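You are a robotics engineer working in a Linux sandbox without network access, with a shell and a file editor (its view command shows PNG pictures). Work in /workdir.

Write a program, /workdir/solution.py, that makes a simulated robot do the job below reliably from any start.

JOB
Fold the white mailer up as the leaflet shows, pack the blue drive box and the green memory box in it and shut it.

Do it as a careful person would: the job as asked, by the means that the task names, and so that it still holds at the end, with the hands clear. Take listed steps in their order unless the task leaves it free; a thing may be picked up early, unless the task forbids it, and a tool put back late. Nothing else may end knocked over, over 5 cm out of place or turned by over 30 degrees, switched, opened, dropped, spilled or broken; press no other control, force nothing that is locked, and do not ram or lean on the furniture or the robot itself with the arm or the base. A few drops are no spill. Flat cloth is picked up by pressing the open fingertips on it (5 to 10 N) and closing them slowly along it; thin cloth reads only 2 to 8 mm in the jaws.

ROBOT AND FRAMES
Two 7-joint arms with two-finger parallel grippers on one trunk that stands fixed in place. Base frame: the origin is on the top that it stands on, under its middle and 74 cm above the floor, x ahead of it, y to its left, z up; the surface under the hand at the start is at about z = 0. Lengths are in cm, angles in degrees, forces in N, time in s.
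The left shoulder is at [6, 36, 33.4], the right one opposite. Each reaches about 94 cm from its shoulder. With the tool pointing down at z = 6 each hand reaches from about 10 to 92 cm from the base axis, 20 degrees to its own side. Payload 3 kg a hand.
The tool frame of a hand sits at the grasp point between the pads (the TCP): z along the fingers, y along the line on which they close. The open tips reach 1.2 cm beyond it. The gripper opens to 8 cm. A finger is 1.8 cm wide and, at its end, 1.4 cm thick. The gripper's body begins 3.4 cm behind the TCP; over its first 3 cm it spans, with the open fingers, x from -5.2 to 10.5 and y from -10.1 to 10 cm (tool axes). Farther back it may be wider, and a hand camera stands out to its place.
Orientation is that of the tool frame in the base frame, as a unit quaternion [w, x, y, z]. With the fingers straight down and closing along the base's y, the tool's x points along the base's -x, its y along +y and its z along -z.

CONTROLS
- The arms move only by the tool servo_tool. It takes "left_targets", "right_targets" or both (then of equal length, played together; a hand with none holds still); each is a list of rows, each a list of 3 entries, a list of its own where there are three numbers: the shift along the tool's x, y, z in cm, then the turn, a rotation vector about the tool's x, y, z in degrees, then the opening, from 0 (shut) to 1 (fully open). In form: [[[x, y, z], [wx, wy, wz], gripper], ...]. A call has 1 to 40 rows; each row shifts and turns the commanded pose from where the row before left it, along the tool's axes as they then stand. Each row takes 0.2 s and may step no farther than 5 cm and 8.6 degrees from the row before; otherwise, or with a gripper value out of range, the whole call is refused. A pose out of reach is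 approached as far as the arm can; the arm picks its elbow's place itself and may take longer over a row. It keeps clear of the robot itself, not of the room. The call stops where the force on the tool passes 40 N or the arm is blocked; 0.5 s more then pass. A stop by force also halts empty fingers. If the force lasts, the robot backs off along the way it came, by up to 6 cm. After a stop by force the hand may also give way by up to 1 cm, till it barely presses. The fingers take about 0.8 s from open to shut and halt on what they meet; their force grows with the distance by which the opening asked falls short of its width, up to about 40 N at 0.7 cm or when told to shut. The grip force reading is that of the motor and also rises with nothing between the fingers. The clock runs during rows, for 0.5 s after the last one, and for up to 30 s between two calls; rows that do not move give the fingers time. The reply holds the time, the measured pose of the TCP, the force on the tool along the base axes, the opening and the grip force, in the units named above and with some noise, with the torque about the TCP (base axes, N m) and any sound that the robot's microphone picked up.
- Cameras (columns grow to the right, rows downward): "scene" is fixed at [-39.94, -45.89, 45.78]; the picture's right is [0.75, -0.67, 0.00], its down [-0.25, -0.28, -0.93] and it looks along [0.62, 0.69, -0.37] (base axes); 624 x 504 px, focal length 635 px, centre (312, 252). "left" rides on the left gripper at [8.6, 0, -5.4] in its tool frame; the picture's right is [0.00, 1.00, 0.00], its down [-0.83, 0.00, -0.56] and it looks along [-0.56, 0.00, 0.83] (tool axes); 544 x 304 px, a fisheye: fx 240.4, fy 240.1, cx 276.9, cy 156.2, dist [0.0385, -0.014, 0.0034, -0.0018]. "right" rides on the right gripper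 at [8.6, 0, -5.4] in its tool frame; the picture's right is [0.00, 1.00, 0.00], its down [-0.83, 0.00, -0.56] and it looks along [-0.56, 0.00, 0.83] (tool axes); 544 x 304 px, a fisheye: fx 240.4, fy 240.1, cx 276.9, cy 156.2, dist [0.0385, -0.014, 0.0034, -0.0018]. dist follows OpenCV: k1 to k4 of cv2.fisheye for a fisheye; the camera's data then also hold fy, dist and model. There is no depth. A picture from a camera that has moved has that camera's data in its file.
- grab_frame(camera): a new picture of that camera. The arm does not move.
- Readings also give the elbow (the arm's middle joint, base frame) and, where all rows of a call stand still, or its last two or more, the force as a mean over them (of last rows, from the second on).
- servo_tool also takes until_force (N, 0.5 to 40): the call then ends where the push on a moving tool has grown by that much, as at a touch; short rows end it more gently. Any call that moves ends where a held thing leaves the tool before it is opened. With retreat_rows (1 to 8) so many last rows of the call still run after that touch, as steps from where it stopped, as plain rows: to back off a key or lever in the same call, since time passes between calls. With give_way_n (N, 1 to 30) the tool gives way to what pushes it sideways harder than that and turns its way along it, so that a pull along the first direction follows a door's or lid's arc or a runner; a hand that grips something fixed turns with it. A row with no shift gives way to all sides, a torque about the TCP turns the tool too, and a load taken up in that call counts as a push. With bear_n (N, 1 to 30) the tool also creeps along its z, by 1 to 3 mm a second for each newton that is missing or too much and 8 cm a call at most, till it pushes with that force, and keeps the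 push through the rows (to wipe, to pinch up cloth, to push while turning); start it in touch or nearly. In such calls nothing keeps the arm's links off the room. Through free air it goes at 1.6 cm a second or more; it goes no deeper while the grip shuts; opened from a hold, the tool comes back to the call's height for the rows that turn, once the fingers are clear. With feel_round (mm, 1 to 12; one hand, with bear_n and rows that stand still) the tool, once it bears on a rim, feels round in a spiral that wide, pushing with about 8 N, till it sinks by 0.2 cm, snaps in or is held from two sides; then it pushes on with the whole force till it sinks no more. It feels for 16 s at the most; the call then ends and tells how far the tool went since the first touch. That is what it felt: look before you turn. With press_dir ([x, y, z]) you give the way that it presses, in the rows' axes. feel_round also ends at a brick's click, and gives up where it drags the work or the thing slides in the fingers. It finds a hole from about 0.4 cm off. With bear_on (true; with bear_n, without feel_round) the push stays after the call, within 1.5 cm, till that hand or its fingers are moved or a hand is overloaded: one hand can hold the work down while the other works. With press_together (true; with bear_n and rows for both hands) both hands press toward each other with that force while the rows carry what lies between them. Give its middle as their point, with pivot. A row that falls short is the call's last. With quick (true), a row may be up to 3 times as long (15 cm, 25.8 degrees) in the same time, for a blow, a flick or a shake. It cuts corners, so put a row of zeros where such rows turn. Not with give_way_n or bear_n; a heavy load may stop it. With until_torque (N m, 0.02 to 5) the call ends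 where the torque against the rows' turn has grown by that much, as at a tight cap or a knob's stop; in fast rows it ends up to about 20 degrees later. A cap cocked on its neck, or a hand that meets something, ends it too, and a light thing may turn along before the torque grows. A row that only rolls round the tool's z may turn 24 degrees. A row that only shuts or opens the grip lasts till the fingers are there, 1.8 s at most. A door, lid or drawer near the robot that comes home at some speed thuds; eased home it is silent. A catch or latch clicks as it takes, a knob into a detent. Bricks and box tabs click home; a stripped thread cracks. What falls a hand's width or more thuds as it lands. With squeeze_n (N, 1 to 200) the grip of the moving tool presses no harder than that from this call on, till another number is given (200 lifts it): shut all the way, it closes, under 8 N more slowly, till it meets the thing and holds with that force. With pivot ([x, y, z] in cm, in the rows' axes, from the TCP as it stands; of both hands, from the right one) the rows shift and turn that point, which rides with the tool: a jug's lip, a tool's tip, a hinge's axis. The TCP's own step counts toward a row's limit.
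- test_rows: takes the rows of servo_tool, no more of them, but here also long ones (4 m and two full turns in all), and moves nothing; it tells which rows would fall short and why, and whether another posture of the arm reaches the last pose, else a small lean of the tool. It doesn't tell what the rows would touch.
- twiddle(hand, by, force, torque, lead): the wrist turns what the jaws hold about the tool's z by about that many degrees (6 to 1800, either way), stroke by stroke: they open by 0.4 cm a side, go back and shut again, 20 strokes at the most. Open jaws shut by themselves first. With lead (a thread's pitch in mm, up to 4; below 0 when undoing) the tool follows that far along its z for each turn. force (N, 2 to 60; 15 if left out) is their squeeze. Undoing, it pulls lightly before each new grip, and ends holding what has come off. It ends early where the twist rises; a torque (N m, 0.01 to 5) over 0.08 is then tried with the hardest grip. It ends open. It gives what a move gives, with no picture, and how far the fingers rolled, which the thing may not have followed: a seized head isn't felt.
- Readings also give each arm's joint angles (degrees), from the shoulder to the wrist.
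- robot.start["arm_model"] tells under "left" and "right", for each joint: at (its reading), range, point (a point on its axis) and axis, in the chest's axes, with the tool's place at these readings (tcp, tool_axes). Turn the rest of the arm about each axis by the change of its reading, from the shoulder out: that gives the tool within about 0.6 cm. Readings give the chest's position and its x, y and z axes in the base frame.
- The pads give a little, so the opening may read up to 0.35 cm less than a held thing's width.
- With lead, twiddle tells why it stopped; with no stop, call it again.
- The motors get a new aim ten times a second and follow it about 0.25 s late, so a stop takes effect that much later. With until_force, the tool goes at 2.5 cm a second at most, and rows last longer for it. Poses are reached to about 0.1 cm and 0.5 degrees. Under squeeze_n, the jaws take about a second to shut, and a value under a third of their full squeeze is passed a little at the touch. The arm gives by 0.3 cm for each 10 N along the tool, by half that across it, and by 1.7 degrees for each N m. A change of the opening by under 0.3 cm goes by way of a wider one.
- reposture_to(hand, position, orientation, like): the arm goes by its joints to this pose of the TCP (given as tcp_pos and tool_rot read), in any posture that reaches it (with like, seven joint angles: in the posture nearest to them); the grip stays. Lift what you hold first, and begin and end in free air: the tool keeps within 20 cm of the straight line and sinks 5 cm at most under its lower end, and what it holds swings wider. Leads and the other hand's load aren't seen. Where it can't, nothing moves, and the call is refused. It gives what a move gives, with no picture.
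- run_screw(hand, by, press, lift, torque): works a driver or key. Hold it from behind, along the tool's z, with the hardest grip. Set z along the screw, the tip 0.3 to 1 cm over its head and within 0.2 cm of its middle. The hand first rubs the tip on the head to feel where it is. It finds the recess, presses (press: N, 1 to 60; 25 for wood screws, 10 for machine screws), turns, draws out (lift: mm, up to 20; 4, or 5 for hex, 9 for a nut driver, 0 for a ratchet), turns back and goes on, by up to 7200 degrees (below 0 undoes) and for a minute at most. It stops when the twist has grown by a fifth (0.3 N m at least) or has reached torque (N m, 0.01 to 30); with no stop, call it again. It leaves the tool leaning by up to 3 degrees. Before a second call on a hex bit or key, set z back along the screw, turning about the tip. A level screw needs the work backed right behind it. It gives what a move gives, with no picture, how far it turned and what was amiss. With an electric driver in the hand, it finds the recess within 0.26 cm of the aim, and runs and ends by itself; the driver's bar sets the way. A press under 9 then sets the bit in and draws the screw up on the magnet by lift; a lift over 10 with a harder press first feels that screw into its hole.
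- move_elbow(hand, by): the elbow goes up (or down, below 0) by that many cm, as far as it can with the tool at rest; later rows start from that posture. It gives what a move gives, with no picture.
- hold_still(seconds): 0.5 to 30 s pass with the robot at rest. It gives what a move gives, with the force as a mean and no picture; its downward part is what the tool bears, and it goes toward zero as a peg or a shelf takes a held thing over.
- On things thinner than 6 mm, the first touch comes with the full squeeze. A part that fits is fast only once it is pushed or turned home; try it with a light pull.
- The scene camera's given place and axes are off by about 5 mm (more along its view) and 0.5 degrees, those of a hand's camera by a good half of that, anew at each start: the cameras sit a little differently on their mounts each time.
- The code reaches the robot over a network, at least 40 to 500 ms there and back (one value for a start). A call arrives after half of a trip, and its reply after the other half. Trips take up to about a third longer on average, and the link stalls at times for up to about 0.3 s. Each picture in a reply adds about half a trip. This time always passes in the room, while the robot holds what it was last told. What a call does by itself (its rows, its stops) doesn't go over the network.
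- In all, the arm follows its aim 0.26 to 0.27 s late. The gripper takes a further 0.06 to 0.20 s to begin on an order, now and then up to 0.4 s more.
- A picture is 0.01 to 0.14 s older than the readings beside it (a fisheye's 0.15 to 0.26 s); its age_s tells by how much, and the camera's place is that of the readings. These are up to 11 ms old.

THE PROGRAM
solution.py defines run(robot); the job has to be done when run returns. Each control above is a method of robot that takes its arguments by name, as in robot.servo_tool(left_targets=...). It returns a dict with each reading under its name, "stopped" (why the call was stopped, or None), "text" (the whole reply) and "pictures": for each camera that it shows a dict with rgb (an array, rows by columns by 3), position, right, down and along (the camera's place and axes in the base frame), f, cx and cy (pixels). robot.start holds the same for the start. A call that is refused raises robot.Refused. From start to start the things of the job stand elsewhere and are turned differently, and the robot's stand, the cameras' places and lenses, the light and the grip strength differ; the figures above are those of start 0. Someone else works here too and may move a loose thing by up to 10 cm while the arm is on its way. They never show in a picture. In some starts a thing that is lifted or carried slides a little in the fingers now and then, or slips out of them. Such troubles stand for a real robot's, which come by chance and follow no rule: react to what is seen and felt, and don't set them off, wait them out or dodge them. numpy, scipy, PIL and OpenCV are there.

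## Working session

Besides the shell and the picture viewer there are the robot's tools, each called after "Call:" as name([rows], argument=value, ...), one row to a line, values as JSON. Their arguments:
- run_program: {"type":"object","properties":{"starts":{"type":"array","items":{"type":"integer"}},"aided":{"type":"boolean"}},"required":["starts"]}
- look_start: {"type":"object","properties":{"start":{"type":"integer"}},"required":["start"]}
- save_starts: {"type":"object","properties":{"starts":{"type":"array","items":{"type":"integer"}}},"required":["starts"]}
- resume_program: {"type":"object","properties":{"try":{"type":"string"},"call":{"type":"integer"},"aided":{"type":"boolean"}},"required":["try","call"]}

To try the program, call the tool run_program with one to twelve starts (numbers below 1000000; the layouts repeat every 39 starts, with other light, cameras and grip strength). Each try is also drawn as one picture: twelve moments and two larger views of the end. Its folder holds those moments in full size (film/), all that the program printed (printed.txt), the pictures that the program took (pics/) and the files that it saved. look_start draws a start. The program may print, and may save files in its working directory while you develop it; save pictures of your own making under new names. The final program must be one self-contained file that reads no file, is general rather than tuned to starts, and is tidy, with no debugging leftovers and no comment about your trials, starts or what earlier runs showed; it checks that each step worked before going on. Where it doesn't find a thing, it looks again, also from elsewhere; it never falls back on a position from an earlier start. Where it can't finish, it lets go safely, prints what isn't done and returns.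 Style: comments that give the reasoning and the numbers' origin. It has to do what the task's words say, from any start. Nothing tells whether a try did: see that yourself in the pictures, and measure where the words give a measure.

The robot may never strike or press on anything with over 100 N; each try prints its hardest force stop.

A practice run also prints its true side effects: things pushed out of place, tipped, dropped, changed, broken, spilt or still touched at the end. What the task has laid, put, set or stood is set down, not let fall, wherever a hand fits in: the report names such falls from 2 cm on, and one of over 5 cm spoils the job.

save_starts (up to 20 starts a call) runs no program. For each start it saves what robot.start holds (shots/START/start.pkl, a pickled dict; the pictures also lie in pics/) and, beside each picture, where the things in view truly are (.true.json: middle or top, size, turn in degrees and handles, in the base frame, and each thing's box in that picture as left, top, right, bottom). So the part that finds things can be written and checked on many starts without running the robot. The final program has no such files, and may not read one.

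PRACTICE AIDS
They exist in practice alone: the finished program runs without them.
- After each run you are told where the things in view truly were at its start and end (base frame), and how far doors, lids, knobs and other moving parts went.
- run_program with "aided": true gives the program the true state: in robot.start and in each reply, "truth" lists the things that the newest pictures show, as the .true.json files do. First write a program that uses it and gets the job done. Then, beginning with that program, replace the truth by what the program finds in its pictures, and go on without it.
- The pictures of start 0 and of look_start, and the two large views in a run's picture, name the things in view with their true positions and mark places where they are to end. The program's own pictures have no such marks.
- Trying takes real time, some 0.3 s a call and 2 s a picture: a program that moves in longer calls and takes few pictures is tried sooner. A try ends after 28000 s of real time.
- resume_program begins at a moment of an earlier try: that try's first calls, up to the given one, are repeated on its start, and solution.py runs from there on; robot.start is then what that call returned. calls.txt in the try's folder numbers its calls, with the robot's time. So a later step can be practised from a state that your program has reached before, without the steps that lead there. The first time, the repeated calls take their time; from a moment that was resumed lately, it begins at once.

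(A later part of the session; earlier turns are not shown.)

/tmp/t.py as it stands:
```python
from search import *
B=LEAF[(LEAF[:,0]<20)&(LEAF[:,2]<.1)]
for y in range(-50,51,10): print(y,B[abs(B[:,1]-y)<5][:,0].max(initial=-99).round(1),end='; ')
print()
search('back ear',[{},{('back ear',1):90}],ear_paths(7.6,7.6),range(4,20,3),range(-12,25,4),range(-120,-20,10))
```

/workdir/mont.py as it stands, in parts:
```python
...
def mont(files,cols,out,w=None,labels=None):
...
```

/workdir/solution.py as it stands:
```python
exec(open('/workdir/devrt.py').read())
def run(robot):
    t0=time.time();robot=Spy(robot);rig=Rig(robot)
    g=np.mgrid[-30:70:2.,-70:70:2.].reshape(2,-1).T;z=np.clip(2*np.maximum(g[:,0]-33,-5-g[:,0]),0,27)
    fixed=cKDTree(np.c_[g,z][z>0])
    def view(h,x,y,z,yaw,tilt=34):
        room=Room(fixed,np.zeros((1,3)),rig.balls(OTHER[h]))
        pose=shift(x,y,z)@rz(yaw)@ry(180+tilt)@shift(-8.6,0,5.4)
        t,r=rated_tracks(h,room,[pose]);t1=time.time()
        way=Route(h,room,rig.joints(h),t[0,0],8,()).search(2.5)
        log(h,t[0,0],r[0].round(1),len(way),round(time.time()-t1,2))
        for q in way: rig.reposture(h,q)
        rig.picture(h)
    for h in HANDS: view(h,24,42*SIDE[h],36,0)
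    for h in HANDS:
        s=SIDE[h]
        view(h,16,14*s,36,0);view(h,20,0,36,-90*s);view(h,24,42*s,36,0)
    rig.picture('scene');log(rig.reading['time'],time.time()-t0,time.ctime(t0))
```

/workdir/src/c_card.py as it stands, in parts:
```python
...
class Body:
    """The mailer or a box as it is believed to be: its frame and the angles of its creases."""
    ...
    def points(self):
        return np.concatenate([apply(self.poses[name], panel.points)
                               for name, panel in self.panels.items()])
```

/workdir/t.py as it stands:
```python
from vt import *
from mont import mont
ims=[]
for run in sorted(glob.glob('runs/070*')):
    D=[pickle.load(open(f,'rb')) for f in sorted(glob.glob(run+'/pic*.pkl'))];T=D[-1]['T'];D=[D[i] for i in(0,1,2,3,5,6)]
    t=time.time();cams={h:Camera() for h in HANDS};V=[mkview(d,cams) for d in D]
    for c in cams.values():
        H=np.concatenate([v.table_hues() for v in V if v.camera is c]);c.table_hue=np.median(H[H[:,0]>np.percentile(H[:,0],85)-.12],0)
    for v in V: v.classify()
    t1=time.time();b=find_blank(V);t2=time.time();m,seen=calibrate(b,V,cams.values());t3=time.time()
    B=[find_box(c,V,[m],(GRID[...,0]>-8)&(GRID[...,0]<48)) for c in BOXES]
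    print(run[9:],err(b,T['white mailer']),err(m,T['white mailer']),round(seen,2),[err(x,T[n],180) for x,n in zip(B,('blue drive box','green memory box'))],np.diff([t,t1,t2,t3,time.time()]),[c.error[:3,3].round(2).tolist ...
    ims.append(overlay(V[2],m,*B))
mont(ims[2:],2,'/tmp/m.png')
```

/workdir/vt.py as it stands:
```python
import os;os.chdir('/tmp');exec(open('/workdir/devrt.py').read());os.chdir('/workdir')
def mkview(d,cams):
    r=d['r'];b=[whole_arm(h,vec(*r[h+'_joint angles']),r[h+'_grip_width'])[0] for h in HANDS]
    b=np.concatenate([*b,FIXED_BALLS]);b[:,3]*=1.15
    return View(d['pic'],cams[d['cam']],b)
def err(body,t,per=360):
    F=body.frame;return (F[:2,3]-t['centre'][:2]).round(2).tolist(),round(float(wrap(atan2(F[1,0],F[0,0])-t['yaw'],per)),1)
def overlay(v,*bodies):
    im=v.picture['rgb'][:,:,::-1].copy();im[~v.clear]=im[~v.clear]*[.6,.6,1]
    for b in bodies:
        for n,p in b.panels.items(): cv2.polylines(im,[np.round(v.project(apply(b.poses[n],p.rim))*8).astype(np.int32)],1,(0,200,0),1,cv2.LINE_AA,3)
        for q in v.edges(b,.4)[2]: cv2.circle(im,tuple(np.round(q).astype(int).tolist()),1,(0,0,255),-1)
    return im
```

```bash
cd /workdir; cat dev.py; cat last.sh; cat mont.py; cat search.py
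```

```text
import numpy as np, time, pickle
from scipy.spatial.transform import Rotation as Rot
np.set_printoptions(precision=2,suppress=True,linewidth=200)
A=lambda *a: np.array(a,float)
def quat(q): return Rot.from_quat([q[1],q[2],q[3],q[0]])
DOWN=quat([0,0,1,0])
def rz(a): return Rot.from_euler('z',a,degrees=True)
def rx(a): return Rot.from_euler('x',a,degrees=True)
def ry(a): return Rot.from_euler('y',a,degrees=True)
SH={'back wall':'B','front wall':'F','left back ear':'lbe','left front ear':'lfe','right back ear':'rbe','right front ear':'rfe','left inner wall':'li','right inner wall':'ri','left outer wall':'lo','right outer wall':'ro','left wall top':'lt','right wall top':'rt','lid':'lid','tuck flap':'tuck','left lid wing':'lw','right lid wing':'rw'}
LOG=open('log.txt','w')
def log(*a): print(*a,file=LOG,flush=True)
ST=open('states.pkl','wb')
TIP=(0,0,1.22)
from model import fk,AM
from scipy.optimize import least_squares
def posture(h,p,R):
    sg=1 if h=='left' else -1;lim=np.array(AM[h]['range']);lim[4]=[-150,10];lim[2]=[-70,70];fl=p-R.apply([0,0,20.7])
    def res(q):
        t,Q,P,X=fk(h,q)
        return np.r_[(t-p)*5,(Q*R.inv()).as_rotvec(degrees=True)*2,q[2]/40,max(0,q[3]-155)/8,q[4]/120,(8.8-sg*(P[4]-fl)[1])/6,max(0,abs(q[6]+45)-120)/15,min(0,q[5]+10)/10]
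    q=A(np.degrees(np.arctan2(36-sg*fl[1],fl[0]-6))-15,18,10,150,-50,15,-45)
    q[6]=min(np.arange(-200,115,10),key=lambda a:(fk(h,np.r_[q[:6],a])[1]*R.inv()).magnitude())
    r=least_squares(res,np.clip(q,lim[:,0]+1,lim[:,1]-1),bounds=lim.T,max_nfev=40,ftol=1e-3)
    return r.x,np.abs(r.fun[:6]).max()
class Dev:
    def __init__(s,robot):
        s.robot=robot;s.r=robot.start
        if 'left_tcp_pos' not in s.r: s.r=robot.hold_still(seconds=0.5)
        s.cmd={};s.g={}
        for h in('left','right'):
            s.sync(h);s.g[h]=min(1,max(0,s.r[h+'_grip_width']/8))
        s.setM()
    def truth(s): return {t['name']:t for t in s.r.get('truth',[])}
    def setM(s):
        m=s.truth().get('white mailer')
        if m: s.c=A(m['centre'][0],m['centre'][1],0);s.RM=rz(m['yaw']);s.yaw=m['yaw']
    def meas(s,h): return np.array(s.r[h+'_tcp_pos']),quat(s.r[h+'_tool_rot'])
    def sync(s,h): s.cmd[h]=s.meas(h)
    def W(s,p,R,g=None,tip=(0,0,0)):
        Rw=s.RM*R
        return (s.c+s.RM.apply(np.array(p,float))-Rw.apply(np.array(tip,float)),Rw,g)
    def move(s,left=None,right=None,step=4,turn=8,**kw):
        w={h:(v if isinstance(v,list) else [v]) for h,v in(('left',left),('right',right)) if v is not None}
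        rows={h:[] for h in w};poses={h:[] for h in w};cur={h:(*s.cmd[h],s.g[h]) for h in w}
        for k in range(max(map(len,w.values()))):
            t={h:w[h][min(k,len(w[h])-1)] for h in w}
            n=int(max(max(1,np.ceil(np.linalg.norm(t[h][0]-cur[h][0])/step),np.ceil(np.degrees((cur[h][1].inv()*t[h][1]).magnitude())/turn)) for h in w))
            for h in w:
                p,R,g=cur[h];g=g if t[h][2] is None else t[h][2]
                d=(R.inv()*t[h][1]).as_rotvec(degrees=True)/n;dp=(t[h][0]-p)/n
                for i in range(n):
                    rows[h].append([R.inv().apply(dp).tolist(),d.tolist(),float(g)]);R=R*Rot.from_rotvec(d,degrees=True);p=p+dp;poses[h].append((p,R))
                cur[h]=(p,R,g)
        N=len(next(iter(rows.values())))
        for a in range(0,N,40):
            s.r=s.robot.servo_tool(**{h+'_targets':rows[h][a:a+40] for h in w},**kw)
            b=min(N,a+40)-1
            for h in w: s.cmd[h]=poses[h][b];s.g[h]=rows[h][b][2]
            s.extra()
            if 'out of reach' in s.r['text'] and max(np.linalg.norm(s.meas(h)[0]-s.cmd[h][0]) for h in w)>1.5: s.show('FAIL');raise SystemError('reach')
            if s.r['stopped']:
                for h in w: s.sync(h)
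                return False
        for h in w:
            if np.linalg.norm(s.r[h+'_contact_force'])<2.2 or 'bear_n' in kw: s.cmd[h]=(s.meas(h)[0]-(np.array(s.r[h+'_contact_force'])/30 if 'bear_n' in kw else 0),s.cmd[h][1])
        return True
    def extra(s):
        pickle.dump({k:v for k,v in s.r.items() if k!='pictures'},ST);ST.flush();s.n=getattr(s,'n',0)+1
        for l in s.r['text'].split('\n'):
            if not l.startswith(('time','left_','right_','chest','left joints allow','right joints allow','stops so far','hardest press')): print('   >>',l,file=LOG,flush=True)
    def hand(s,side): return 'left' if s.RM.apply([side,0,0])[1]>0 else 'right'
    def go(s,h,*w,**kw): return s.move(**{h:list(w)},**kw)
    def hold(s,h,p,R,g=1,n=21):
        p=A(*p);s.jump(h,s.W(p+[0,0,7],R,g,TIP));s.go(h,s.W(p+[0,0,7],R,g,TIP),s.W(p+[0,0,2.5],R,g,TIP),s.W(p+[0,0,1],R,g,TIP));s.go(h,s.W(p-[0,0,.45],R,g,TIP),step=.2);s.go(h,*[(*s.cmd[h],g)]*3,bear_n=n,bear_on=True)
    def jump(s,h,w,like=None):
        p,R,g=w;q,e=posture(h,p,R) if like is None else (A(*like),0)
        s.r=s.robot.reposture_to(hand=h,position=p.tolist(),orientation=np.roll(R.as_quat(),1).tolist(),like=q.tolist());s.extra();s.sync(h)
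        if e>1 or np.abs(q-s.r[h+'_joint angles']).max()>15: log('jump',h,q.round(),e,s.r[h+'_joint angles'])
    def up(s,h,dz=8,g=None):
        p,R=s.cmd[h];s.go(h,(p+A(0,0,dz),R,g))
    def still(s,t=0.5): s.r=s.robot.hold_still(seconds=t);s.extra()
    def pic(s,c):
        q=s.robot.grab_frame(camera=c)
        if 'truth' in q: s.r['truth']=q['truth']
        return q['pictures'][c]
    def show(s,tag,hands=('left','right')):
        o=f'{s.n-1} {tag}'
        for h in([hands] if isinstance(hands,str) else hands):
            p,R=s.meas(h);I=s.RM.inv()
            o+=f' {h[0]}:{I.apply(p-s.c).round(1)} F{I.apply(s.r[h+"_contact_force"]).round(1)} w{s.r[h+"_grip_width"]}'
        T=s.truth();m=T.get('white mailer')
        if m: o+=f' |M{s.RM.inv().apply(np.array(m["centre"])-s.c).round(1)} {m["yaw"]-s.yaw:.0f} {m["tilt"]}'
        o+=' '+' '.join(f'{SH[n[13:]]}={t["now"]:.0f}' for n,t in sorted(T.items()) if 'now' in t and abs(t['now'])>1.6)
        print(o,file=LOG,flush=True)

def pose(s,psi=0,lean=0,pitch=0):
    """hand of side s: camera outward at psi 0, to the back at 90; lean outward; pitch to the front"""
    return rx(pitch)*ry(s*lean)*rz((180 if s>0 else 0)+s*psi)*DOWN
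cs=lambda a:np.cos(np.radians(a));sn=lambda a:np.sin(np.radians(a))

def corner(R,n):
    """tool-frame point of the shut fingers' tip edge that leads in direction n (mailer frame)"""
    v=R.inv().apply(A(*n));return A(.89*np.sign(v[0]),0,1.22) if abs(v[0])>abs(v[1]) else A(0,1.34*np.sign(v[1]),1.22)
def lift(d,w,R,hinge,out,r,eps,path,hold=None):
    out=A(*out,0);H=A(*hinge,0);C=corner(R,-out);P=lambda x,z:d.W(H+out*x+[0,0,z+.07],R,0,C)
    for t in range(3):
        ok=d.go(w,P(r+1,2.2))
        ok=ok and d.go(w,P(r+.7,.5),step=.4) and d.go(w,P(r+.4,-.15),P(r-eps,-.15),step=.1);d.show('push',w)
        ok=ok and d.go(w,*[P(q*cs(a),q*sn(a)-.2*max(0,cs(a))+.15*(a>60)) for a,q in path],step=.6);d.show('lift',w)
        if ok: return P
        d.go(w,P(r+1.5,6));hold(True)
    raise SystemError('lift')
def holder(d,h,p,R,g=1):
    def f(again=False):
        if again: d.up(h,3);d.pic('scene');d.setM()
        d.hold(h,p,R,g)
    f();return f
def ear(d,s,y,hy,dwell=4,top=145):
    w=d.hand(s);h=d.hand(-s);R=pose(s,0,-5,6 if y>0 else 3);R2=pose(s,0,-5,10 if y>0 else 3)
    f=holder(d,h,(-5*s,hy,.3),pose(-s,0,12,1))
    d.jump(w,d.W([10.5*s,y,6.5],R,0,TIP));d.go(w,d.W([11*s,y,3],R,0,TIP))
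    P=lift(d,w,R,(8.5*s,y),(s,0),4.85,.33,[(15,4.55),(30,4.6),(45,4.65),(58,4.7)],f)
    Q=lambda x,z,l=-5:d.W([s*(8.5+x),y,z],pose(s,0,l,10 if y>0 else 3),0,corner(R2,(-s,0,0)))
    d.go(w,Q(3.4,4.6),Q(5,3.2),Q(5.3,1.6),step=1);d.show('rel',w)
    d.go(w,Q(5.1,.5,-2),Q(4.6,.5,-2),Q(4,1.5,-2),Q(3.3,2.3,-2),Q(2,3.1,-2),Q(0,3.7,-2),*[Q(3.8*cs(a),3.8*sn(a)+.2,0) for a in(110,130,top)],step=.8);d.show('fold',w)
    d.still(dwell);d.go(w,Q(-2,4,0),Q(0,6.5,0),Q(1,6.5));d.show('ear',w)
def wall(d,s,k,p0,p1,p2,u=3.9,v=2.3,w=None):
    """k=1 back wall, -1 front wall"""
    w=w or d.hand(s)
    def G(th,p,g,dz=0,dx=0): return d.W([(8.5+dx)*s,k*(5.4+v*cs(th)-u*sn(th)),.15+v*sn(th)+u*cs(th)+dz],pose(s,-90,0,p),g,(0,0,.3))
    d.jump(w,G(0,p0,.6,4,.4));d.go(w,G(0,p0,.6,4,.4),G(0,p0,.6,3,.4));d.go(w,G(0,p0,.6,0,.4),step=1);d.go(w,G(0,p0,.3),G(0,p0,0),G(0,p0,0));d.show('grip',w)
    T=abs(p1-p0)
    d.go(w,*[G(T*t,p0+(p1-p0)*t,0,-.2*t) for t in(.2,.4,.6,.8,1)],turn=5.1);d.show('turned',w)
    for t in(.5,1):
        d.go(w,G(T+(93-T)*t,p1+(p2-p1)*t,0,-.35),step=.3,turn=3);d.show('slip',w)
    d.still(4);d.go(w,*[G(92-a,p2-k*a,0) for a in(10,20,30,42)],turn=5.1);d.go(w,*[G(50,p2-k*42,.5)]*2);d.show('open',w);d.up(w,6);d.show('up',w)

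def shold(d,s,B=41,F=44,lean=78):
    h=d.hand(s);sy=np.sign(pose(s,180,lean).inv().apply([0,1,0])[1])
    P=lambda y,z,w,p:d.W([8.1*s,y,z],pose(s,180,lean,p),w/8,(-.89,sy*w/2,1.22))
    cy=lambda t:5.4+3.95*cs(t)-4.85*sn(t)
    y0=cy(B)-.25;y1=8.25-cy(F)
    d.jump(h,P(4,13,8,0),[20,24,1,155,110,71,0]);d.go(h,P(4,13,8,0),P(y0,8.5,8,-8));d.go(h,P(y0,6.7,8,-8),step=.5)
    a=A(y0,6.7,8,-8)
    for b in((y0,5.6,8,-8),(y1,5.3,8,-8),(y1,5.1,8,-1),(2.5,5.05,5,0),(1.5,4.9,3,0),(.7,4.55,1.4,0),(.2,4.1,.4,0)):
        d.go(h,*[P(*(a+(b-a)*t)) for t in(.25,.5,.75,1)],step=.15,turn=2);a=A(*b)
        if b[1]==5.6: d.pic(h)
        d.show('S',h)
def ik5(h,p,R,j5):
    sg=1 if h=='left' else -1;lim=np.array(AM[h]['range'],float);fl=p-R.apply([0,0,20.7])
    def res(q):
        t,Q,P,X=fk(h,q);return np.r_[(t-p)*5,(Q*R.inv()).as_rotvec(degrees=True)*2,(q[4]-j5)/20]
    q=A(np.degrees(np.arctan2(36-sg*fl[1],fl[0]-6)),18,0,150,j5,15,-45)
    q[6]=min(np.arange(-200,115,10),key=lambda a:(fk(h,np.r_[q[:6],a])[1]*R.inv()).magnitude())
    return least_squares(res,np.clip(q,lim[:,0]+1,lim[:,1]-1),bounds=lim.T,max_nfev=40,ftol=1e-3).x
def roll(d,s,y=-.3):
    h=d.hand(s)
    K=lambda x,z,w=4,l=0:d.W([s*x,y,z],pose(s,-90,l),w/8,(0,np.sign(pose(s,-90).inv().apply([-s,0,0])[1])*(1.34+w/2),1.22))
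    from model import ik;q=ik5(h,*K(5,2)[:2],-40 if h=='left' else -20)
    for t in np.linspace(0,1,8): q=ik(h,*K(5+10*t,2+9*t,4-4*t,-12*t)[:2],q)[0]
    d.jump(h,K(15,11,0,-12),q);d.go(h,K(20.6,7,0,-15),K(21.6,3.3,0,-12))
    P=lift(d,h,pose(s,-90,-10,3),(8.83*s,y),(s,0),12.1,.4,[(a,11.7) for a in(8,16,24,32,40,48,56,64)]);d.pic(h);d.still(2);d.show('top',h)
    d.go(h,K(17,10,0,-12),K(20.6,7,0,-15),K(20.6,3.3,0,-12));d.show('start',h)
    arc=lambda *a:[K(8.98+12*cs(t),-1.2+12*sn(t),0,-12*min(1,(100-t)/40)) for t in a]
    d.go(h,*arc(24,30,40,50,60),step=1);d.pic(h);d.show('60',h)
    d.go(h,*arc(70,80,90),step=1);d.show('90',h)
    for t,w in((120,1.4),(150,2.8),(178,4)):
        d.go(h,K(8.83+4.8*cs(t-15),6.15+4.8*sn(t-15),w-.7),K(8.83+4.8*cs(t),6.15+4.8*sn(t),w),step=.7)
    d.show(t,h)
    d.go(h,K(3.9,5.3),K(3.7,4),K(3.7,2.3),step=.5);d.show('down',h)
    d.go(h,K(7.16,2.3,0),K(7.16,2.3,0),step=.8);d.show('shut',h)
    log(d.r[h+'_joint angles'])
    for z in(2.3,1.4,1):
        d.go(h,K(6.56,z,1.2),step=.15);d.show('press',h)
def grip(d,h,x,R):
    P=lambda z,g:d.W([x,-5.4-z*.1,z],rx(6)*R,g,TIP)
    d.jump(h,d.W([x,-7,13],rx(6)*R,.4,TIP));d.go(h,P(9,.4),P(8,.4));d.go(h,P(4.2,.4),step=1.5);d.go(h,P(4.2,0),P(4.2,0))
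def ungrip(d,h):
    p,R=d.cmd[h];d.go(h,(p,R,.4),(p,R,.4),(p-R.apply([0,0,8]),R,.4))
def carry(d,h,c,yaw):
    p,R=d.cmd[h];I=d.RM.inv();pm,Rm=I.apply(p-d.c),I*R;c0,y0=d.c,d.yaw;w=[]
    for t in np.linspace(0,1,7):
        Q=rz(y0+((yaw-y0+180)%360-180)*t);w.append((c0+(A(*c,0)-c0)*t+Q.apply(pm)+[0,0,.6],Q*Rm,0))
    d.go(h,*w,turn=6,step=2);d.go(h,(w[-1][0]-[0,0,.6],w[-1][1],0),step=.2)
def pack(d,name,psi,pitch,at):
    t=d.truth()[name];c=A(*t['centre']);h='left' if c[1]>0 else 'right';sg=1 if h=='left' else -1
    R=rz(t['yaw'])*DOWN
    if R.apply([1,0,0])[0]>0: R=rz(180)*R
    G=lambda z,g:(A(c[0],c[1],z+1.22),R,g)
    H=(A(c[0]+4,c[1],10),R,None);d.go(h,H,G(3,1));d.go(h,G(.85,1),step=.5);d.go(h,G(.85,0),G(.85,0));d.show('got',h);d.go(h,G(3,0),H)
    s=1 if h==d.hand(1) else -1;R=pose(s,psi,0,pitch);up=-R.apply([0,0,1]);at=A(*at)
    d.go(h,d.W([30*s,11,13],pose(s),0,TIP),d.W([24*s,9,13],pose(s,psi),0,TIP),d.W([19*s,1,13],pose(s,psi,-15),0,TIP),d.W([9*s,-3,13],pose(s,psi,-12,pitch/2),0,TIP),d.W(at+up*7,R,0,TIP));d.go(h,d.W(at+up*1.5,R,0,TIP),step=1);d.go(h,d.W(at,R,0,TIP),step=.3);d.show('at',h)
    g=(d.r[h+'_grip_width']+.7)/8;d.go(h,d.W(at,R,g,TIP),d.W(at,R,g,TIP));d.go(h,d.W(at+up*8,R,g,TIP),step=1);d.pic(h);d.show('out',h)
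    t=d.truth()[name];log(d.RM.inv().apply(A(*t['centre'])-d.c),t['yaw']-d.yaw,t['tilt'])
    d.go(h,d.W([9*s,-3,13],pose(s,psi,-12,pitch/2),0,TIP),d.W([19*s,1,13],pose(s,psi,-15),0,TIP),d.W([25*s,10,16],pose(s,psi),0,TIP))
def relocate(d,name):
    t=d.truth()[name];c=A(*t['centre'][:2],0);h='left' if c[1]>0 else 'right';sg=1 if h=='left' else -1;S=A(6,36*sg,33.4)
    a=t['yaw']+(180 if rz(t['yaw']).apply([1,0,0])@(c-S)<0 else 0)
    for T in range(0,46,5):
        R=rz(a)*ry(T)*DOWN
        if np.linalg.norm(c+[0,0,6]-R.apply([0,0,21.9])-S)>30: break
    log(a,T);G=lambda z,g:(c+[0,0,z+.89*sn(T)]-R.apply(TIP),R,g)
    d.jump(h,G(7,1),ik5(h,*G(7,1)[:2],0));d.go(h,G(6,1),G(3,1));d.go(h,G(.3,1),step=.5);d.go(h,G(.3,0),G(.3,0));d.go(h,G(4,0));d.show('got',h)
    c=A(34.5,38*sg,0);R=ry(T)*DOWN;d.go(h,G(4,0),G(2,0));d.go(h,G(.35,0),step=.4);d.go(h,G(.35,1),G(.35,1),G(6,1));d.go(h,(A(38,36*sg,14),DOWN,1));d.pic(h)
def nat(d,h,w,j5=0): d.jump(h,w,ik5(h,w[0],w[1],j5))
def wing(d,s,top,dwell):
    h=d.hand(s);B=84
    def P(a,r=3.9,dz=0):
        b=min(a,100);R=rx(B-90)*rz(-s*b)*pose(s,0,14+.2*max(0,b))
        p=A(s*(7.7+r*cs(a)),-r*sn(a),10.9+dz)
        return d.W(A(0,5.4,.15)+rx(B-90).apply(p),R,0,(0,(1.34+.15)*np.sign(R.inv().apply([-s*sn(b),-cs(b),0])[1]),1.22))
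    nat(d,h,P(-12,6,9));d.go(h,P(-12,6,9),P(-12,4.5,0),step=2);d.pic(h);d.show('behind',h)
    for A_ in((0,20,40,60),(75,90),(top,)):
        d.go(h,*[P(a) for a in (A_ if len(A_)>1 else np.linspace(90,top,4))],step=.8,turn=5);d.show(A_[-1],h)
    d.still(dwell);d.go(h,*[P(a) for a in np.linspace(top,.6*top-20,4)],step=.8,turn=5);d.go(h,P(.6*top-20,7,6));d.show('rest',h)
def SP(d,s,x,y,z,w=0,p=0,e=0,lean=78):
    """lower tip edge, e cm behind the jaws' middle, at (s*x,y,z)"""
    sy=np.sign(pose(s,180,lean).inv().apply([0,1,0])[1])
    return d.W([x*s,y,z],pose(s,180,lean,p),w/8,(-.89,sy*e,1.22))
def spress(d,s):
    h=d.hand(s);d.go(h,SP(d,s,10.5,0,9,6),SP(d,s,8.7,0,7.2,6),step=2);d.go(h,SP(d,s,8.7,0,5.6,6),step=.15);d.show('spress',h)
def swing(d,s,top=152):
    h=d.hand(s);yl=6.55;z=10.4
    C=lambda a,r,e:SP(d,s,7.7+r*cs(a)+.15*sn(a),yl-r*sn(a)+.15*cs(a),z,0,0,e)
    d.go(h,SP(d,s,14.5,0,z),SP(d,s,14.5,9.5,z),C(-22,3.8,-1.34),step=3)
    d.go(h,C(0,3.5,-1.34),C(25,3.6,-1.34),C(50,3.9,-1.34),C(72,4.3,-1.34),C(90,5.8,-1.34),step=.7);d.show('90',h)
    d.go(h,C(110,3.3,1.34),C(130,3.3,1.34),C(top,3.2,1.34),step=.7);d.pic(h);d.still(4);d.show('top',h)
    d.go(h,C(130,3.3,1.34),C(110,3.3,1.34),C(90,3.3,1.34),C(60,4,1.34),step=.7);d.go(h,SP(d,s,11,1,z));d.show('rest',h)
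def qwing(d,s,top=152):
    h=d.hand(s);yl=6.6;R=pose(s,-90,15,15);sy=np.sign(R.inv().apply([-s,0,0])[1])
    def C(a,r,z,e): return d.W([s*(7.7+r*cs(a)+.15*sn(a)),yl-r*sn(a)+.15*cs(a),z],R,1,(e,sy*5.34,1.22))
    nat(d,h,C(90,6,22,0));d.go(h,C(90,6,22,0),C(20,4.5,17,.89),C(-15,4,16,.89),C(-15,3.6,12.5,.89),step=2);d.pic(h);d.show('behind',h)
    d.go(h,C(0,3.4,12.5,.89),C(25,3.4,12.5,.89),C(50,3.6,12,.89),C(72,3.9,11.5,.89),C(90,4.6,11,.89),step=.7);d.show('90',h)
    for a in(110,130,top): d.go(h,C(a,3.3,10.5,-.89),step=.7);d.show(a,h)
    d.pic('scene');d.still(4);d.show('top',h)
    d.go(h,*[C(a,3.3,10.5,-.89) for a in(130,110,90,60)],step=.7);d.go(h,C(60,6,14,0));d.show('rest',h)
    log(d.r['left_joint angles'],d.r['right_joint angles'])
d=$(ls -d /workdir/runs/* | tail -${1:-1}); for x in $d; do echo $x; sed 's/  */ /g;s/\[ /[/g;s/ \]/]/g;s/out of reach, approached as far as the arm can/OOR/;s/(1 is at the shoulder)//' $x/log.txt; done
import sys,cv2,numpy as np
def mont(files,cols,out,w=None,labels=None):
    ims=[cv2.imread(f) if isinstance(f,str) else f for f in files]
    if w: ims=[cv2.resize(i,(w,int(i.shape[0]*w/i.shape[1])),interpolation=cv2.INTER_AREA if w<i.shape[1] else cv2.INTER_CUBIC) for i in ims]
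    H=max(i.shape[0] for i in ims);W=max(i.shape[1] for i in ims)
    rows=(len(ims)+cols-1)//cols
    M=np.zeros((rows*H,cols*W,3),np.uint8)
    for k,i in enumerate(ims):
        i=i.copy()
        l=labels[k] if labels else (files[k][-24:] if isinstance(files[k],str) else str(k))
        cv2.putText(i,l,(3,14),0,0.45,(0,255,255),1)
        M[k//cols*H:k//cols*H+i.shape[0],k%cols*W:k%cols*W+i.shape[1]]=i
    cv2.imwrite(out,M)
if __name__=='__main__':
    mont(sys.argv[4:],int(sys.argv[2]),sys.argv[1],int(sys.argv[3]) or None)
import sys,glob,time;sys.path.insert(0,'/workdir')
for f in 'a_head b_arm c_card d_plan'.split(): exec(open(f'/workdir/src/{f}.py').read())
from plan import things
np.set_printoptions(precision=1,suppress=True,linewidth=200)
FA=(0,2,3,4,5,8,18,19,20,22,23,26,27,29,35,38)
def leafpts(s):
    t=things(s).get('mailer leaflet')
    if not t: return np.zeros((0,3))
    g=np.array([(x,-9.65+z*.51,z) for x in np.linspace(-21,21,22) for z in np.linspace(0,26.5,15)])
    return apply(on_table(*t['centre'][:2],t['yaw']),g)
LEAF=np.concatenate([leafpts(s) for s in range(39)]);FIX=cKDTree(LEAF)
DOWN=ry(180)
def att(s,psi=0,lean=0,pitch=0): return rx(pitch)@ry(s*lean)@rz((180 if s>0 else 0)+s*psi)@DOWN
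def at(p,R,tip=(0,0,1.22)): return shift(*p)@R@shift(*-vec(*tip))
FAR=np.array([[0,0,500,1.]])
def rate(M,angs,paths,full=False):
    """paths: {hand:[poses in M]}"""
    pts=np.concatenate([card_points(M,a) for a in angs]);c=FIX.query(pts,distance_upper_bound=5)[0].min()
    up=pts[pts[:,2]>.6]
    if len(up): c=min(c,gap(np.insert(up,3,0,1),FIXED_BALLS))
    if c<1.3: return -9
    T={};P={h:[M@p for p in v] for h,v in paths.items()}
    for h in P:
        o=hand_balls(np.array(P[OTHER[h]][-1:])) if OTHER[h] in P else FAR
        T[h]=rated_tracks(h,Room(FIX,pts,o if h==list(P)[0] else FAR),P[h])
        if not len(T[h][1]) or T[h][1][0]<-1: return -5
    if len(P)==1: return T[h][1][0]
    w,h=list(P);best=(-9,)
    H=whole_arm(h,T[h][0][:20,-1])
    for t,r in zip(T[w][0][:10],T[w][1]):
        if r<best[0]: break
        g=gap(H,whole_arm(w,t).reshape(-1,4));sc=np.minimum(np.minimum(g,T[h][1][:20]),r);k=sc.argmax()
        if sc[k]>best[0]: best=(sc[k],round(r,1),t[0],round(T[h][1][k],1),T[h][0][k,-1],round(g[k],1),round(c,1))
    return best if full else best[0]
def search(name,angs,paths,xs,ys,yaws,top=4):
    t=time.time();R=sorted([(round(float(rate(on_table(x,y,a),angs,paths)),1),x,y,a) for x in xs for y in ys for a in yaws],reverse=True)
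    print(name,f'{time.time()-t:.0f}s',R[:top*2]);
    if len(paths)>1 and R[0][0]>-5: print('   ',*rate(on_table(*R[0][1:]),angs,paths,True))
    return R
def ear_paths(y,hy,w='right',s=1,hl=12):
    R=att(s,0,-5,8 if y>0 else 3);R0=att(s,0,0,8 if y>0 else 3);H=att(-s,0,hl,1)
    return {w:[at((12*s,y,5),R),at((15*s,y,0),R),at((12*s,y,4),R),at((7*s,y,2.3),R0),at((9*s,y,6.5),R0)],OTHER[w]:[at((-5*s,hy,6),H),at((-5*s,hy,0),H)]}
def ear_paths(y,hy,w='right',s=1,hl=12,p=8,hp=1,hx=-5):
    R=att(s,0,-5,p);R0=att(s,0,0,p);H=att(-s,0,hl,hp)
    return {w:[at((12*s,y,5),R),at((15*s,y,0),R),at((12*s,y,4),R),at((7*s,y,2.3),R0),at((9*s,y,5.5),R0)],OTHER[w]:[at((hx*s,hy,4),H),at((hx*s,hy,0),H)]}
def wall_paths(w,s,k,p0,p1,u=3.9,v=2.3,psi=-90,lean=0):
    G=lambda th,p,dz=0:at((8.5*s,k*(5.4+v*cos(th)-u*sin(th)),.15+v*sin(th)+u*cos(th)+dz),att(s,psi,lean,p),(0,0,.3))
    return {w:[G(0,p0,4),G(0,p0),G(abs(p1-p0),p1),G(93,p1),G(50,p1-k*42),G(50,p1-k*42,5)]}
def K(s,x,z,w=4,l=0,p=0): R=att(s,-90,l,p);return at((s*x,-.3,z),R,(0,np.sign(-s*R[0,1])*(1.34+w/2),1.22))
def roll_path(s,p=0): return [K(s,21,6,0,-15,p),K(s,20.6,3.3,0,-12,p),K(s,15,9.2,0,-12,p),K(s,9,10.8,0,-3),K(s,4,6.3),K(s,6.5,1,1.2),K(s,6.5,9,1.2)]
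def strip_path(s,psi=-90,p=3): R=att(s,psi,-10,p);return [at((s*x,-.3,z),R) for x,z in((23,4),(23,0),(19,7),(15,10.5),(22,8))]
def s_path(s,lean=78): return [at((8.1*s,y,z),att(s,180,lean,p),(-.89,0,1.22)) for y,z,p in((1,9,-8),(-.7,5.5,-8),(0,4.1,0))]
def hold_path(s,x,y,l=8,p=1,z=0): return [at((x*s,y,z+d),att(s,0,l,p)) for d in(4,0)]
EB={('back ear',1):82,('back ear',-1):82};EF={('front ear',1):82,('front ear',-1):82}
def LK(s): return {('outer',s):90,('top',s):90,('inner',s):90}
BOX={**EB,**EF,**LK(1),**LK(-1),'back':84,'front':84}
BACK=np.array([(-5-z*.51,y,z) for y in range(-28,29,2) for z in range(2,27,2)]);FIX=cKDTree(np.concatenate([LEAF,BACK]))
B45={**EB,'back':45}
```

```bash
cd /workdir; for r in 050 056 058 059 060 063 069; do echo "=== $r"; ls runs/${r}_start10 | tr '\n' ' '; echo; cat runs/${r}_start10/solution.py 2>/dev/null; done
```

```text
=== 050
calls.txt film film.png log.txt pics printed.txt solution.py states.pkl 
import sys; sys.path.insert(0,'/workdir')
from dev import *
def run(robot):
    d=Dev(robot);W=d.W
    d.jump('right',W([-14,-6,8],pose(-1),0,TIP))
    def free(s): h=d.hand(-s);d.up(h,8);d.go(h,W([-14*s,-6,8],pose(-s),0,TIP));d.pic('scene');d.setM()
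    for s in(-1,1):
        ear(d,s,7.9,7.9,4,140);free(s)
    wall(d,1,1,-30,33,33)
    d.pic('scene');d.setM();d.go('left',W([14,-6,8],pose(1),0,TIP))
    for s in(-1,1):
        ear(d,s,-7.9,-4.5,4,140)
        if s==1:
            w=d.hand(1);d.go(w,W([10,-1,7],pose(1),0,TIP),W([15,-1,7],pose(1),0,TIP))
            P=lift(d,w,pose(1,0,-5,3),(8.83,-1),(1,0),12.1,.33,[(a,11.7) for a in(8,16,24,32,40,48,56,64)]);d.still(3);d.pic(w);d.show('top',w)
            d.go(w,P(9,9),P(13,7));d.show('strip',w);d.go(w,P(12,10),W([10,-8,11],pose(1),0,TIP))
        free(s)
    d.go('left',W([18,-10,12],pose(1),0,TIP))
    wall(d,-1,-1,45,-12,-12)
    d.pic('scene');d.pic('left');d.pic('right');d.show('end')
=== 056
calls.txt film film.png log.txt pics printed.txt solution.py states.pkl 
import sys; sys.path.insert(0,'/workdir')
from dev import *
def run(robot):
    d=Dev(robot);W=d.W
    d.pic('scene');d.setM()
    d.go('right',W([-12,-3,14],pose(-1,-90),1,TIP))
    shold(d,-1);d.setM()
    roll(d,1)
    d.pic('right');d.still(3);d.go('left',(*d.cmd['left'],.5),(*d.cmd['left'],.5));d.show('open');d.up('left',8)
    d.pic('right');d.show('end');p,R=d.cmd['right'];d.go('right',(p+[0,0,2.5],R,None),step=.2);d.still(3);d.show('free')
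=== 058
calls.txt film film.png log.txt pics printed.txt solution.py states.pkl 
import sys; sys.path.insert(0,'/workdir')
from dev import *
def run(robot):
    d=Dev(robot);W=d.W
    d.pic('right');d.setM();d.go('right',W([-12,0,8],pose(-1,180,78),0,TIP),W([-13,-3,14],pose(-1,180,78),0,TIP));d.jump('right',W([-16,-5,14],pose(-1,-90),0,TIP))
    d.go('left',W([10,-7,12],pose(1,-90),0,TIP))
    P=lambda z,g:W([6.6,-5.4-z*.1,z],pose(1,0,3,6),g,TIP)
    d.go('left',P(9,.4));d.go('left',P(4,.4),step=1.5);d.go('left',P(4,0),P(4,0));d.go('left',P(3.7,0),step=.1);d.pic('left');d.show('hold','left');d.setM()
    roll(d,-1)
    d.still(1);d.go('right',(*d.cmd['right'],.5),(*d.cmd['right'],.5));d.show('open');d.up('right',9);d.go('left',P(4,.5),P(4,.5),P(10,.5))
    d.pic('scene');d.show('end')
=== 059
calls.txt film film.png log.txt pics printed.txt solution.py states.pkl 
import sys; sys.path.insert(0,'/workdir')
from dev import *
def run(robot):
    d=Dev(robot);W=d.W
    d.pic('right');d.setM();h='right'
    K=lambda z,g:W([-8.5,-.3,z],pose(-1,-90),g,TIP)
    d.go(h,K(2.3,.5));d.go(h,*[K(2.3,0)]*6,squeeze_n=10);d.show('shut',h)
    for z in(1.8,1.3,1): d.go(h,K(z,0),step=.15);d.show('press',h)
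    d.go(h,K(1.8,.5),K(1.8,.5),K(10,.5),squeeze_n=200);d.show('end')
=== 060
calls.txt film film.png log.txt pics printed.txt solution.py states.pkl 
import sys; sys.path.insert(0,'/workdir')
from dev import *
def run(robot):
    d=Dev(robot);W=d.W
    def park(h): sg=1 if h=='left' else -1;d.jump(h,(A(34,30*sg,22),rz(-90*sg)*DOWN,1))
    d.pic('right');d.setM();h='right';d.go(h,W([-9,-7,13],pose(-1,-90),.4,TIP));park('left')
    for R,c,yaw in((pose(-1),(30,2),0),(pose(1),(27,0),-90)):
        grip(d,h,2.5,R);carry(d,h,c,yaw);ungrip(d,h);d.pic(h);d.setM();d.show('carried',h);log(d.c,d.yaw)
    park('right');d.pic('scene')
    pack(d,'green memory box',-90,0,(0,.35,1.7));park('left');d.setM()
    pack(d,'blue drive box',0,27,(0,0,3.9))
=== 063
calls.txt film film.png log.txt pics printed.txt solution.py states.pkl 
import sys; sys.path.insert(0,'/workdir')
from dev import *
def run(robot):
    d=Dev(robot);W=d.W
    def park(h): sg=1 if h=='left' else -1;d.jump(h,(A(38,30*sg,22),rz(-90*sg)*DOWN,1))
    d.pic('scene');d.setM()
    pack(d,'green memory box',-90,0,(0,.35,1.7));park('left');d.setM()
    relocate(d,'blue drive box');pack(d,'blue drive box',0,27,(0,0,3.9))
=== 069
calls.txt film film.png log.txt pics printed.txt solution.py states.pkl 
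import sys; sys.path.insert(0,'/workdir')
from dev import *
def run(robot):
    d=Dev(robot);W=d.W;h='right';d.g[h]=0
    d.pic('scene');d.setM()
    nat(d,h,(A(44,-25,24),rz(90)*DOWN,0))
    nat(d,'left',(A(40,20,27),rz(-90)*DOWN,1));nat(d,'left',W([-3,-5,25],pose(-1),0,TIP));grip(d,'left',-6,pose(-1,0,10));d.pic('scene');d.show('held')
    qwing(d,1)
```

```bash
cd /workdir; python - <<'E'
import re
s=open('vt.py').read()
s=s.replace("def err(body,t,per=360):\n","def err(body,t,per=360):\n    if body is None: return None\n")
open('vt.py','w').write(s)
s=open('search.py').read().replace("card_points(M,a)","Body(BLANK,M,a).points()");open('search.py','w').write(s)
E
python t.py; ls runs/070*/ | head -30
```

```text
start17 ([0.1, 0.2], 1.0) ([0.07, 0.15], 0.4) 0.99 [([0.05, 0.21], -0.2), None] [0.4 0.1 0.2 0.1] [[-0.2, -0.06, 0.64], [0.16, -0.03, 0.81]]
runs/070_start17/:
calls.txt
film
film.png
log.txt
pic003.pkl
pic005.pkl
pic007.pkl
pic009.pkl
pic011.pkl
pic013.pkl
pic015.pkl
pic017.pkl
pic018.pkl
pics
printed.txt
solution.py
states.pkl

runs/070_start2/:
calls.txt
film
film.png
log.txt
pic002.pkl
pic004.pkl
pic006.pkl
pic008.pkl
pic010.pkl
pic012.pklTraceback (most recent call last):
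  File "/workdir/t.py", line 13, in <module>
    ims.append(overlay(V[2],m,*B))
               ~~~~~~~^^^^^^^^^^^
  File "/workdir/vt.py", line 12, in overlay
    for n,p in b.panels.items(): cv2.polylines(im,[np.round(v.project(apply(b.poses[n],p.rim))*8).astype(np.int32)],1,(0,200,0),1,cv2.LINE_AA,3)
               ^^^^^^^^
AttributeError: 'NoneType' object has no attribute 'panels'
```

View /tmp/m.png

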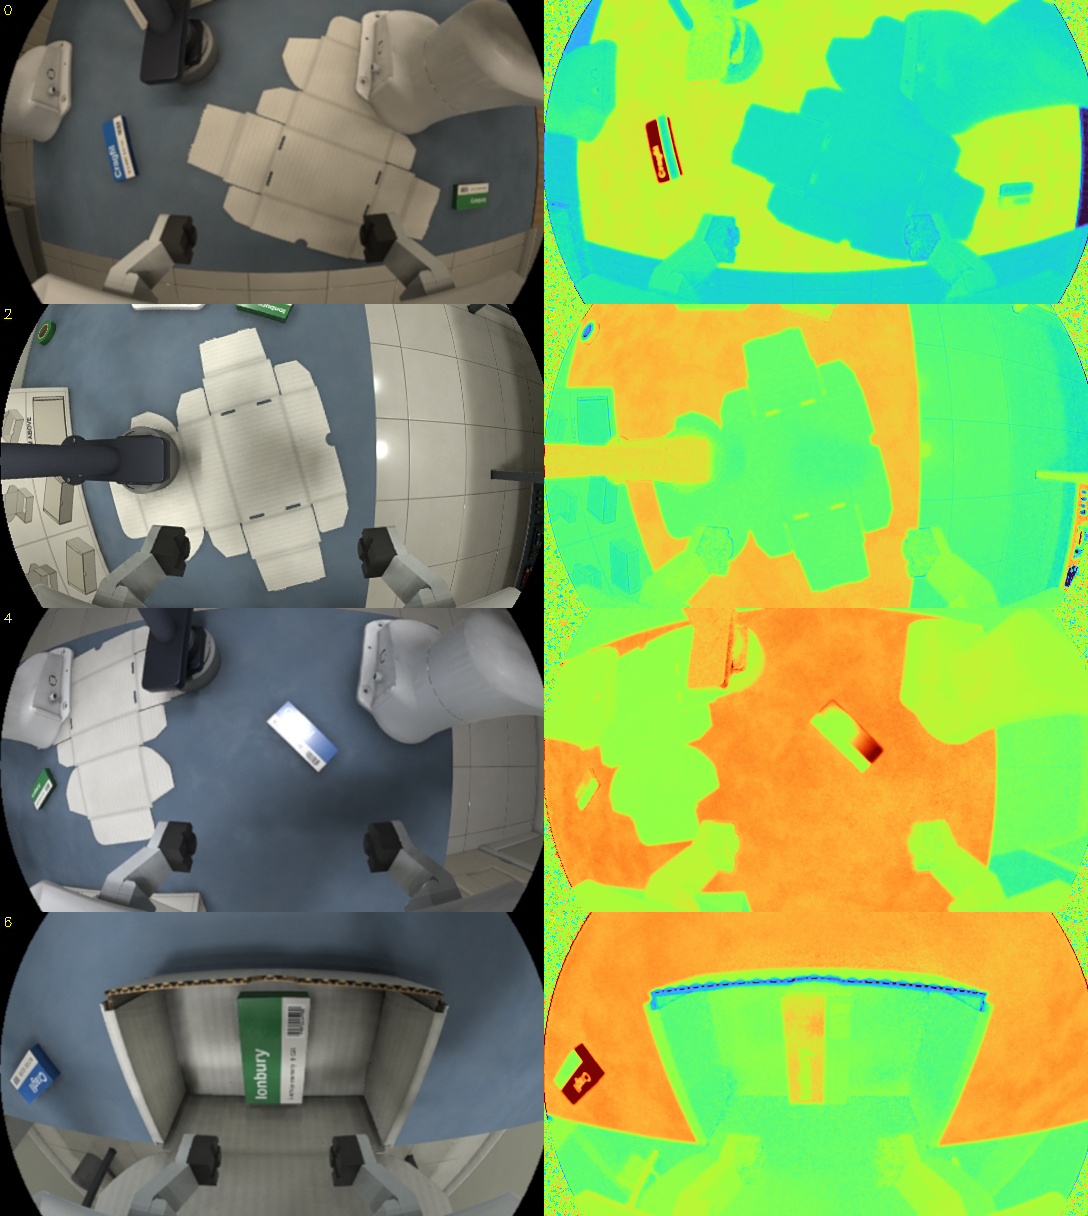

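```bash
cd /workdir; sed -i 's/    for b in bodies:/    for b in filter(None,bodies):/' vt.py; python - <<'E'
s=open('/workdir/t.py').read()
s=s.replace("    ims.append(overlay(V[2],m,*B))\nmont(ims[2:],2,'/tmp/m.png')","    if '17' in run[9:]: mont([overlay(v,m,*B) for v in V],2,'/tmp/m.png')")
open('/workdir/t.py','w').write(s)
E
rm /tmp/m.png; python t.py
```

```text
start17 ([0.1, 0.2], 1.0) ([0.07, 0.15], 0.4) 0.99 [([0.05, 0.21], -0.2), None] [0.4 0.1 0.2 0.1] [[-0.2, -0.06, 0.64], [0.16, -0.03, 0.81]]
start2 ([0.0, 0.4], 0.0) ([-0.05, -0.18], -0.2) 0.98 [([-0.21, -0.25], -0.3), None] [0.3 0.1 0.2 0.1] [[-0.25, -0.2, 0.16], [0.14, 0.18, 0.95]]
start25 ([-0.7, -0.1], 2.0) ([-0.24, 0.04], -0.3) 0.98 [([-0.22, 0.19], -0.3), ([-0.19, 0.02], -0.9)] [0.3 0.1 0.2 0.1] [[0.12, -0.06, 0.32], [0.4, -0.11, 0.01]]
start26 ([1.0, -0.1], 1.0) ([0.14, 0.25], -0.4) 0.98 [([0.09, -0.02], -0.5), ([0.08, 0.21], 0.0)] [0.3 0.1 0.2 0.1] [[-0.02, 0.34, 0.2], [-0.09, -0.13, -0.33]]
start33 ([-1.1, -0.7], 2.0) ([-0.19, -0.19], 0.3) 0.96 [([-0.03, 0.08], 0.2), ([-0.14, -0.17], -0.2)] [0.3 0.1 0.2 0.1] [[0.02, 0.21, -0.04], [-0.01, 0.03, 0.37]]
start8 ([0.1, 0.5], -2.0) ([-0.17, 0.26], -0.4) 0.98 [([-0.25, -0.17], -0.1), ([-0.19, 0.22], -1.1)] [0.3 0.1 0.2 0.1] [[-0.03, 0.26, 0.06], [0.31, -0.26, -0.08]]
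```

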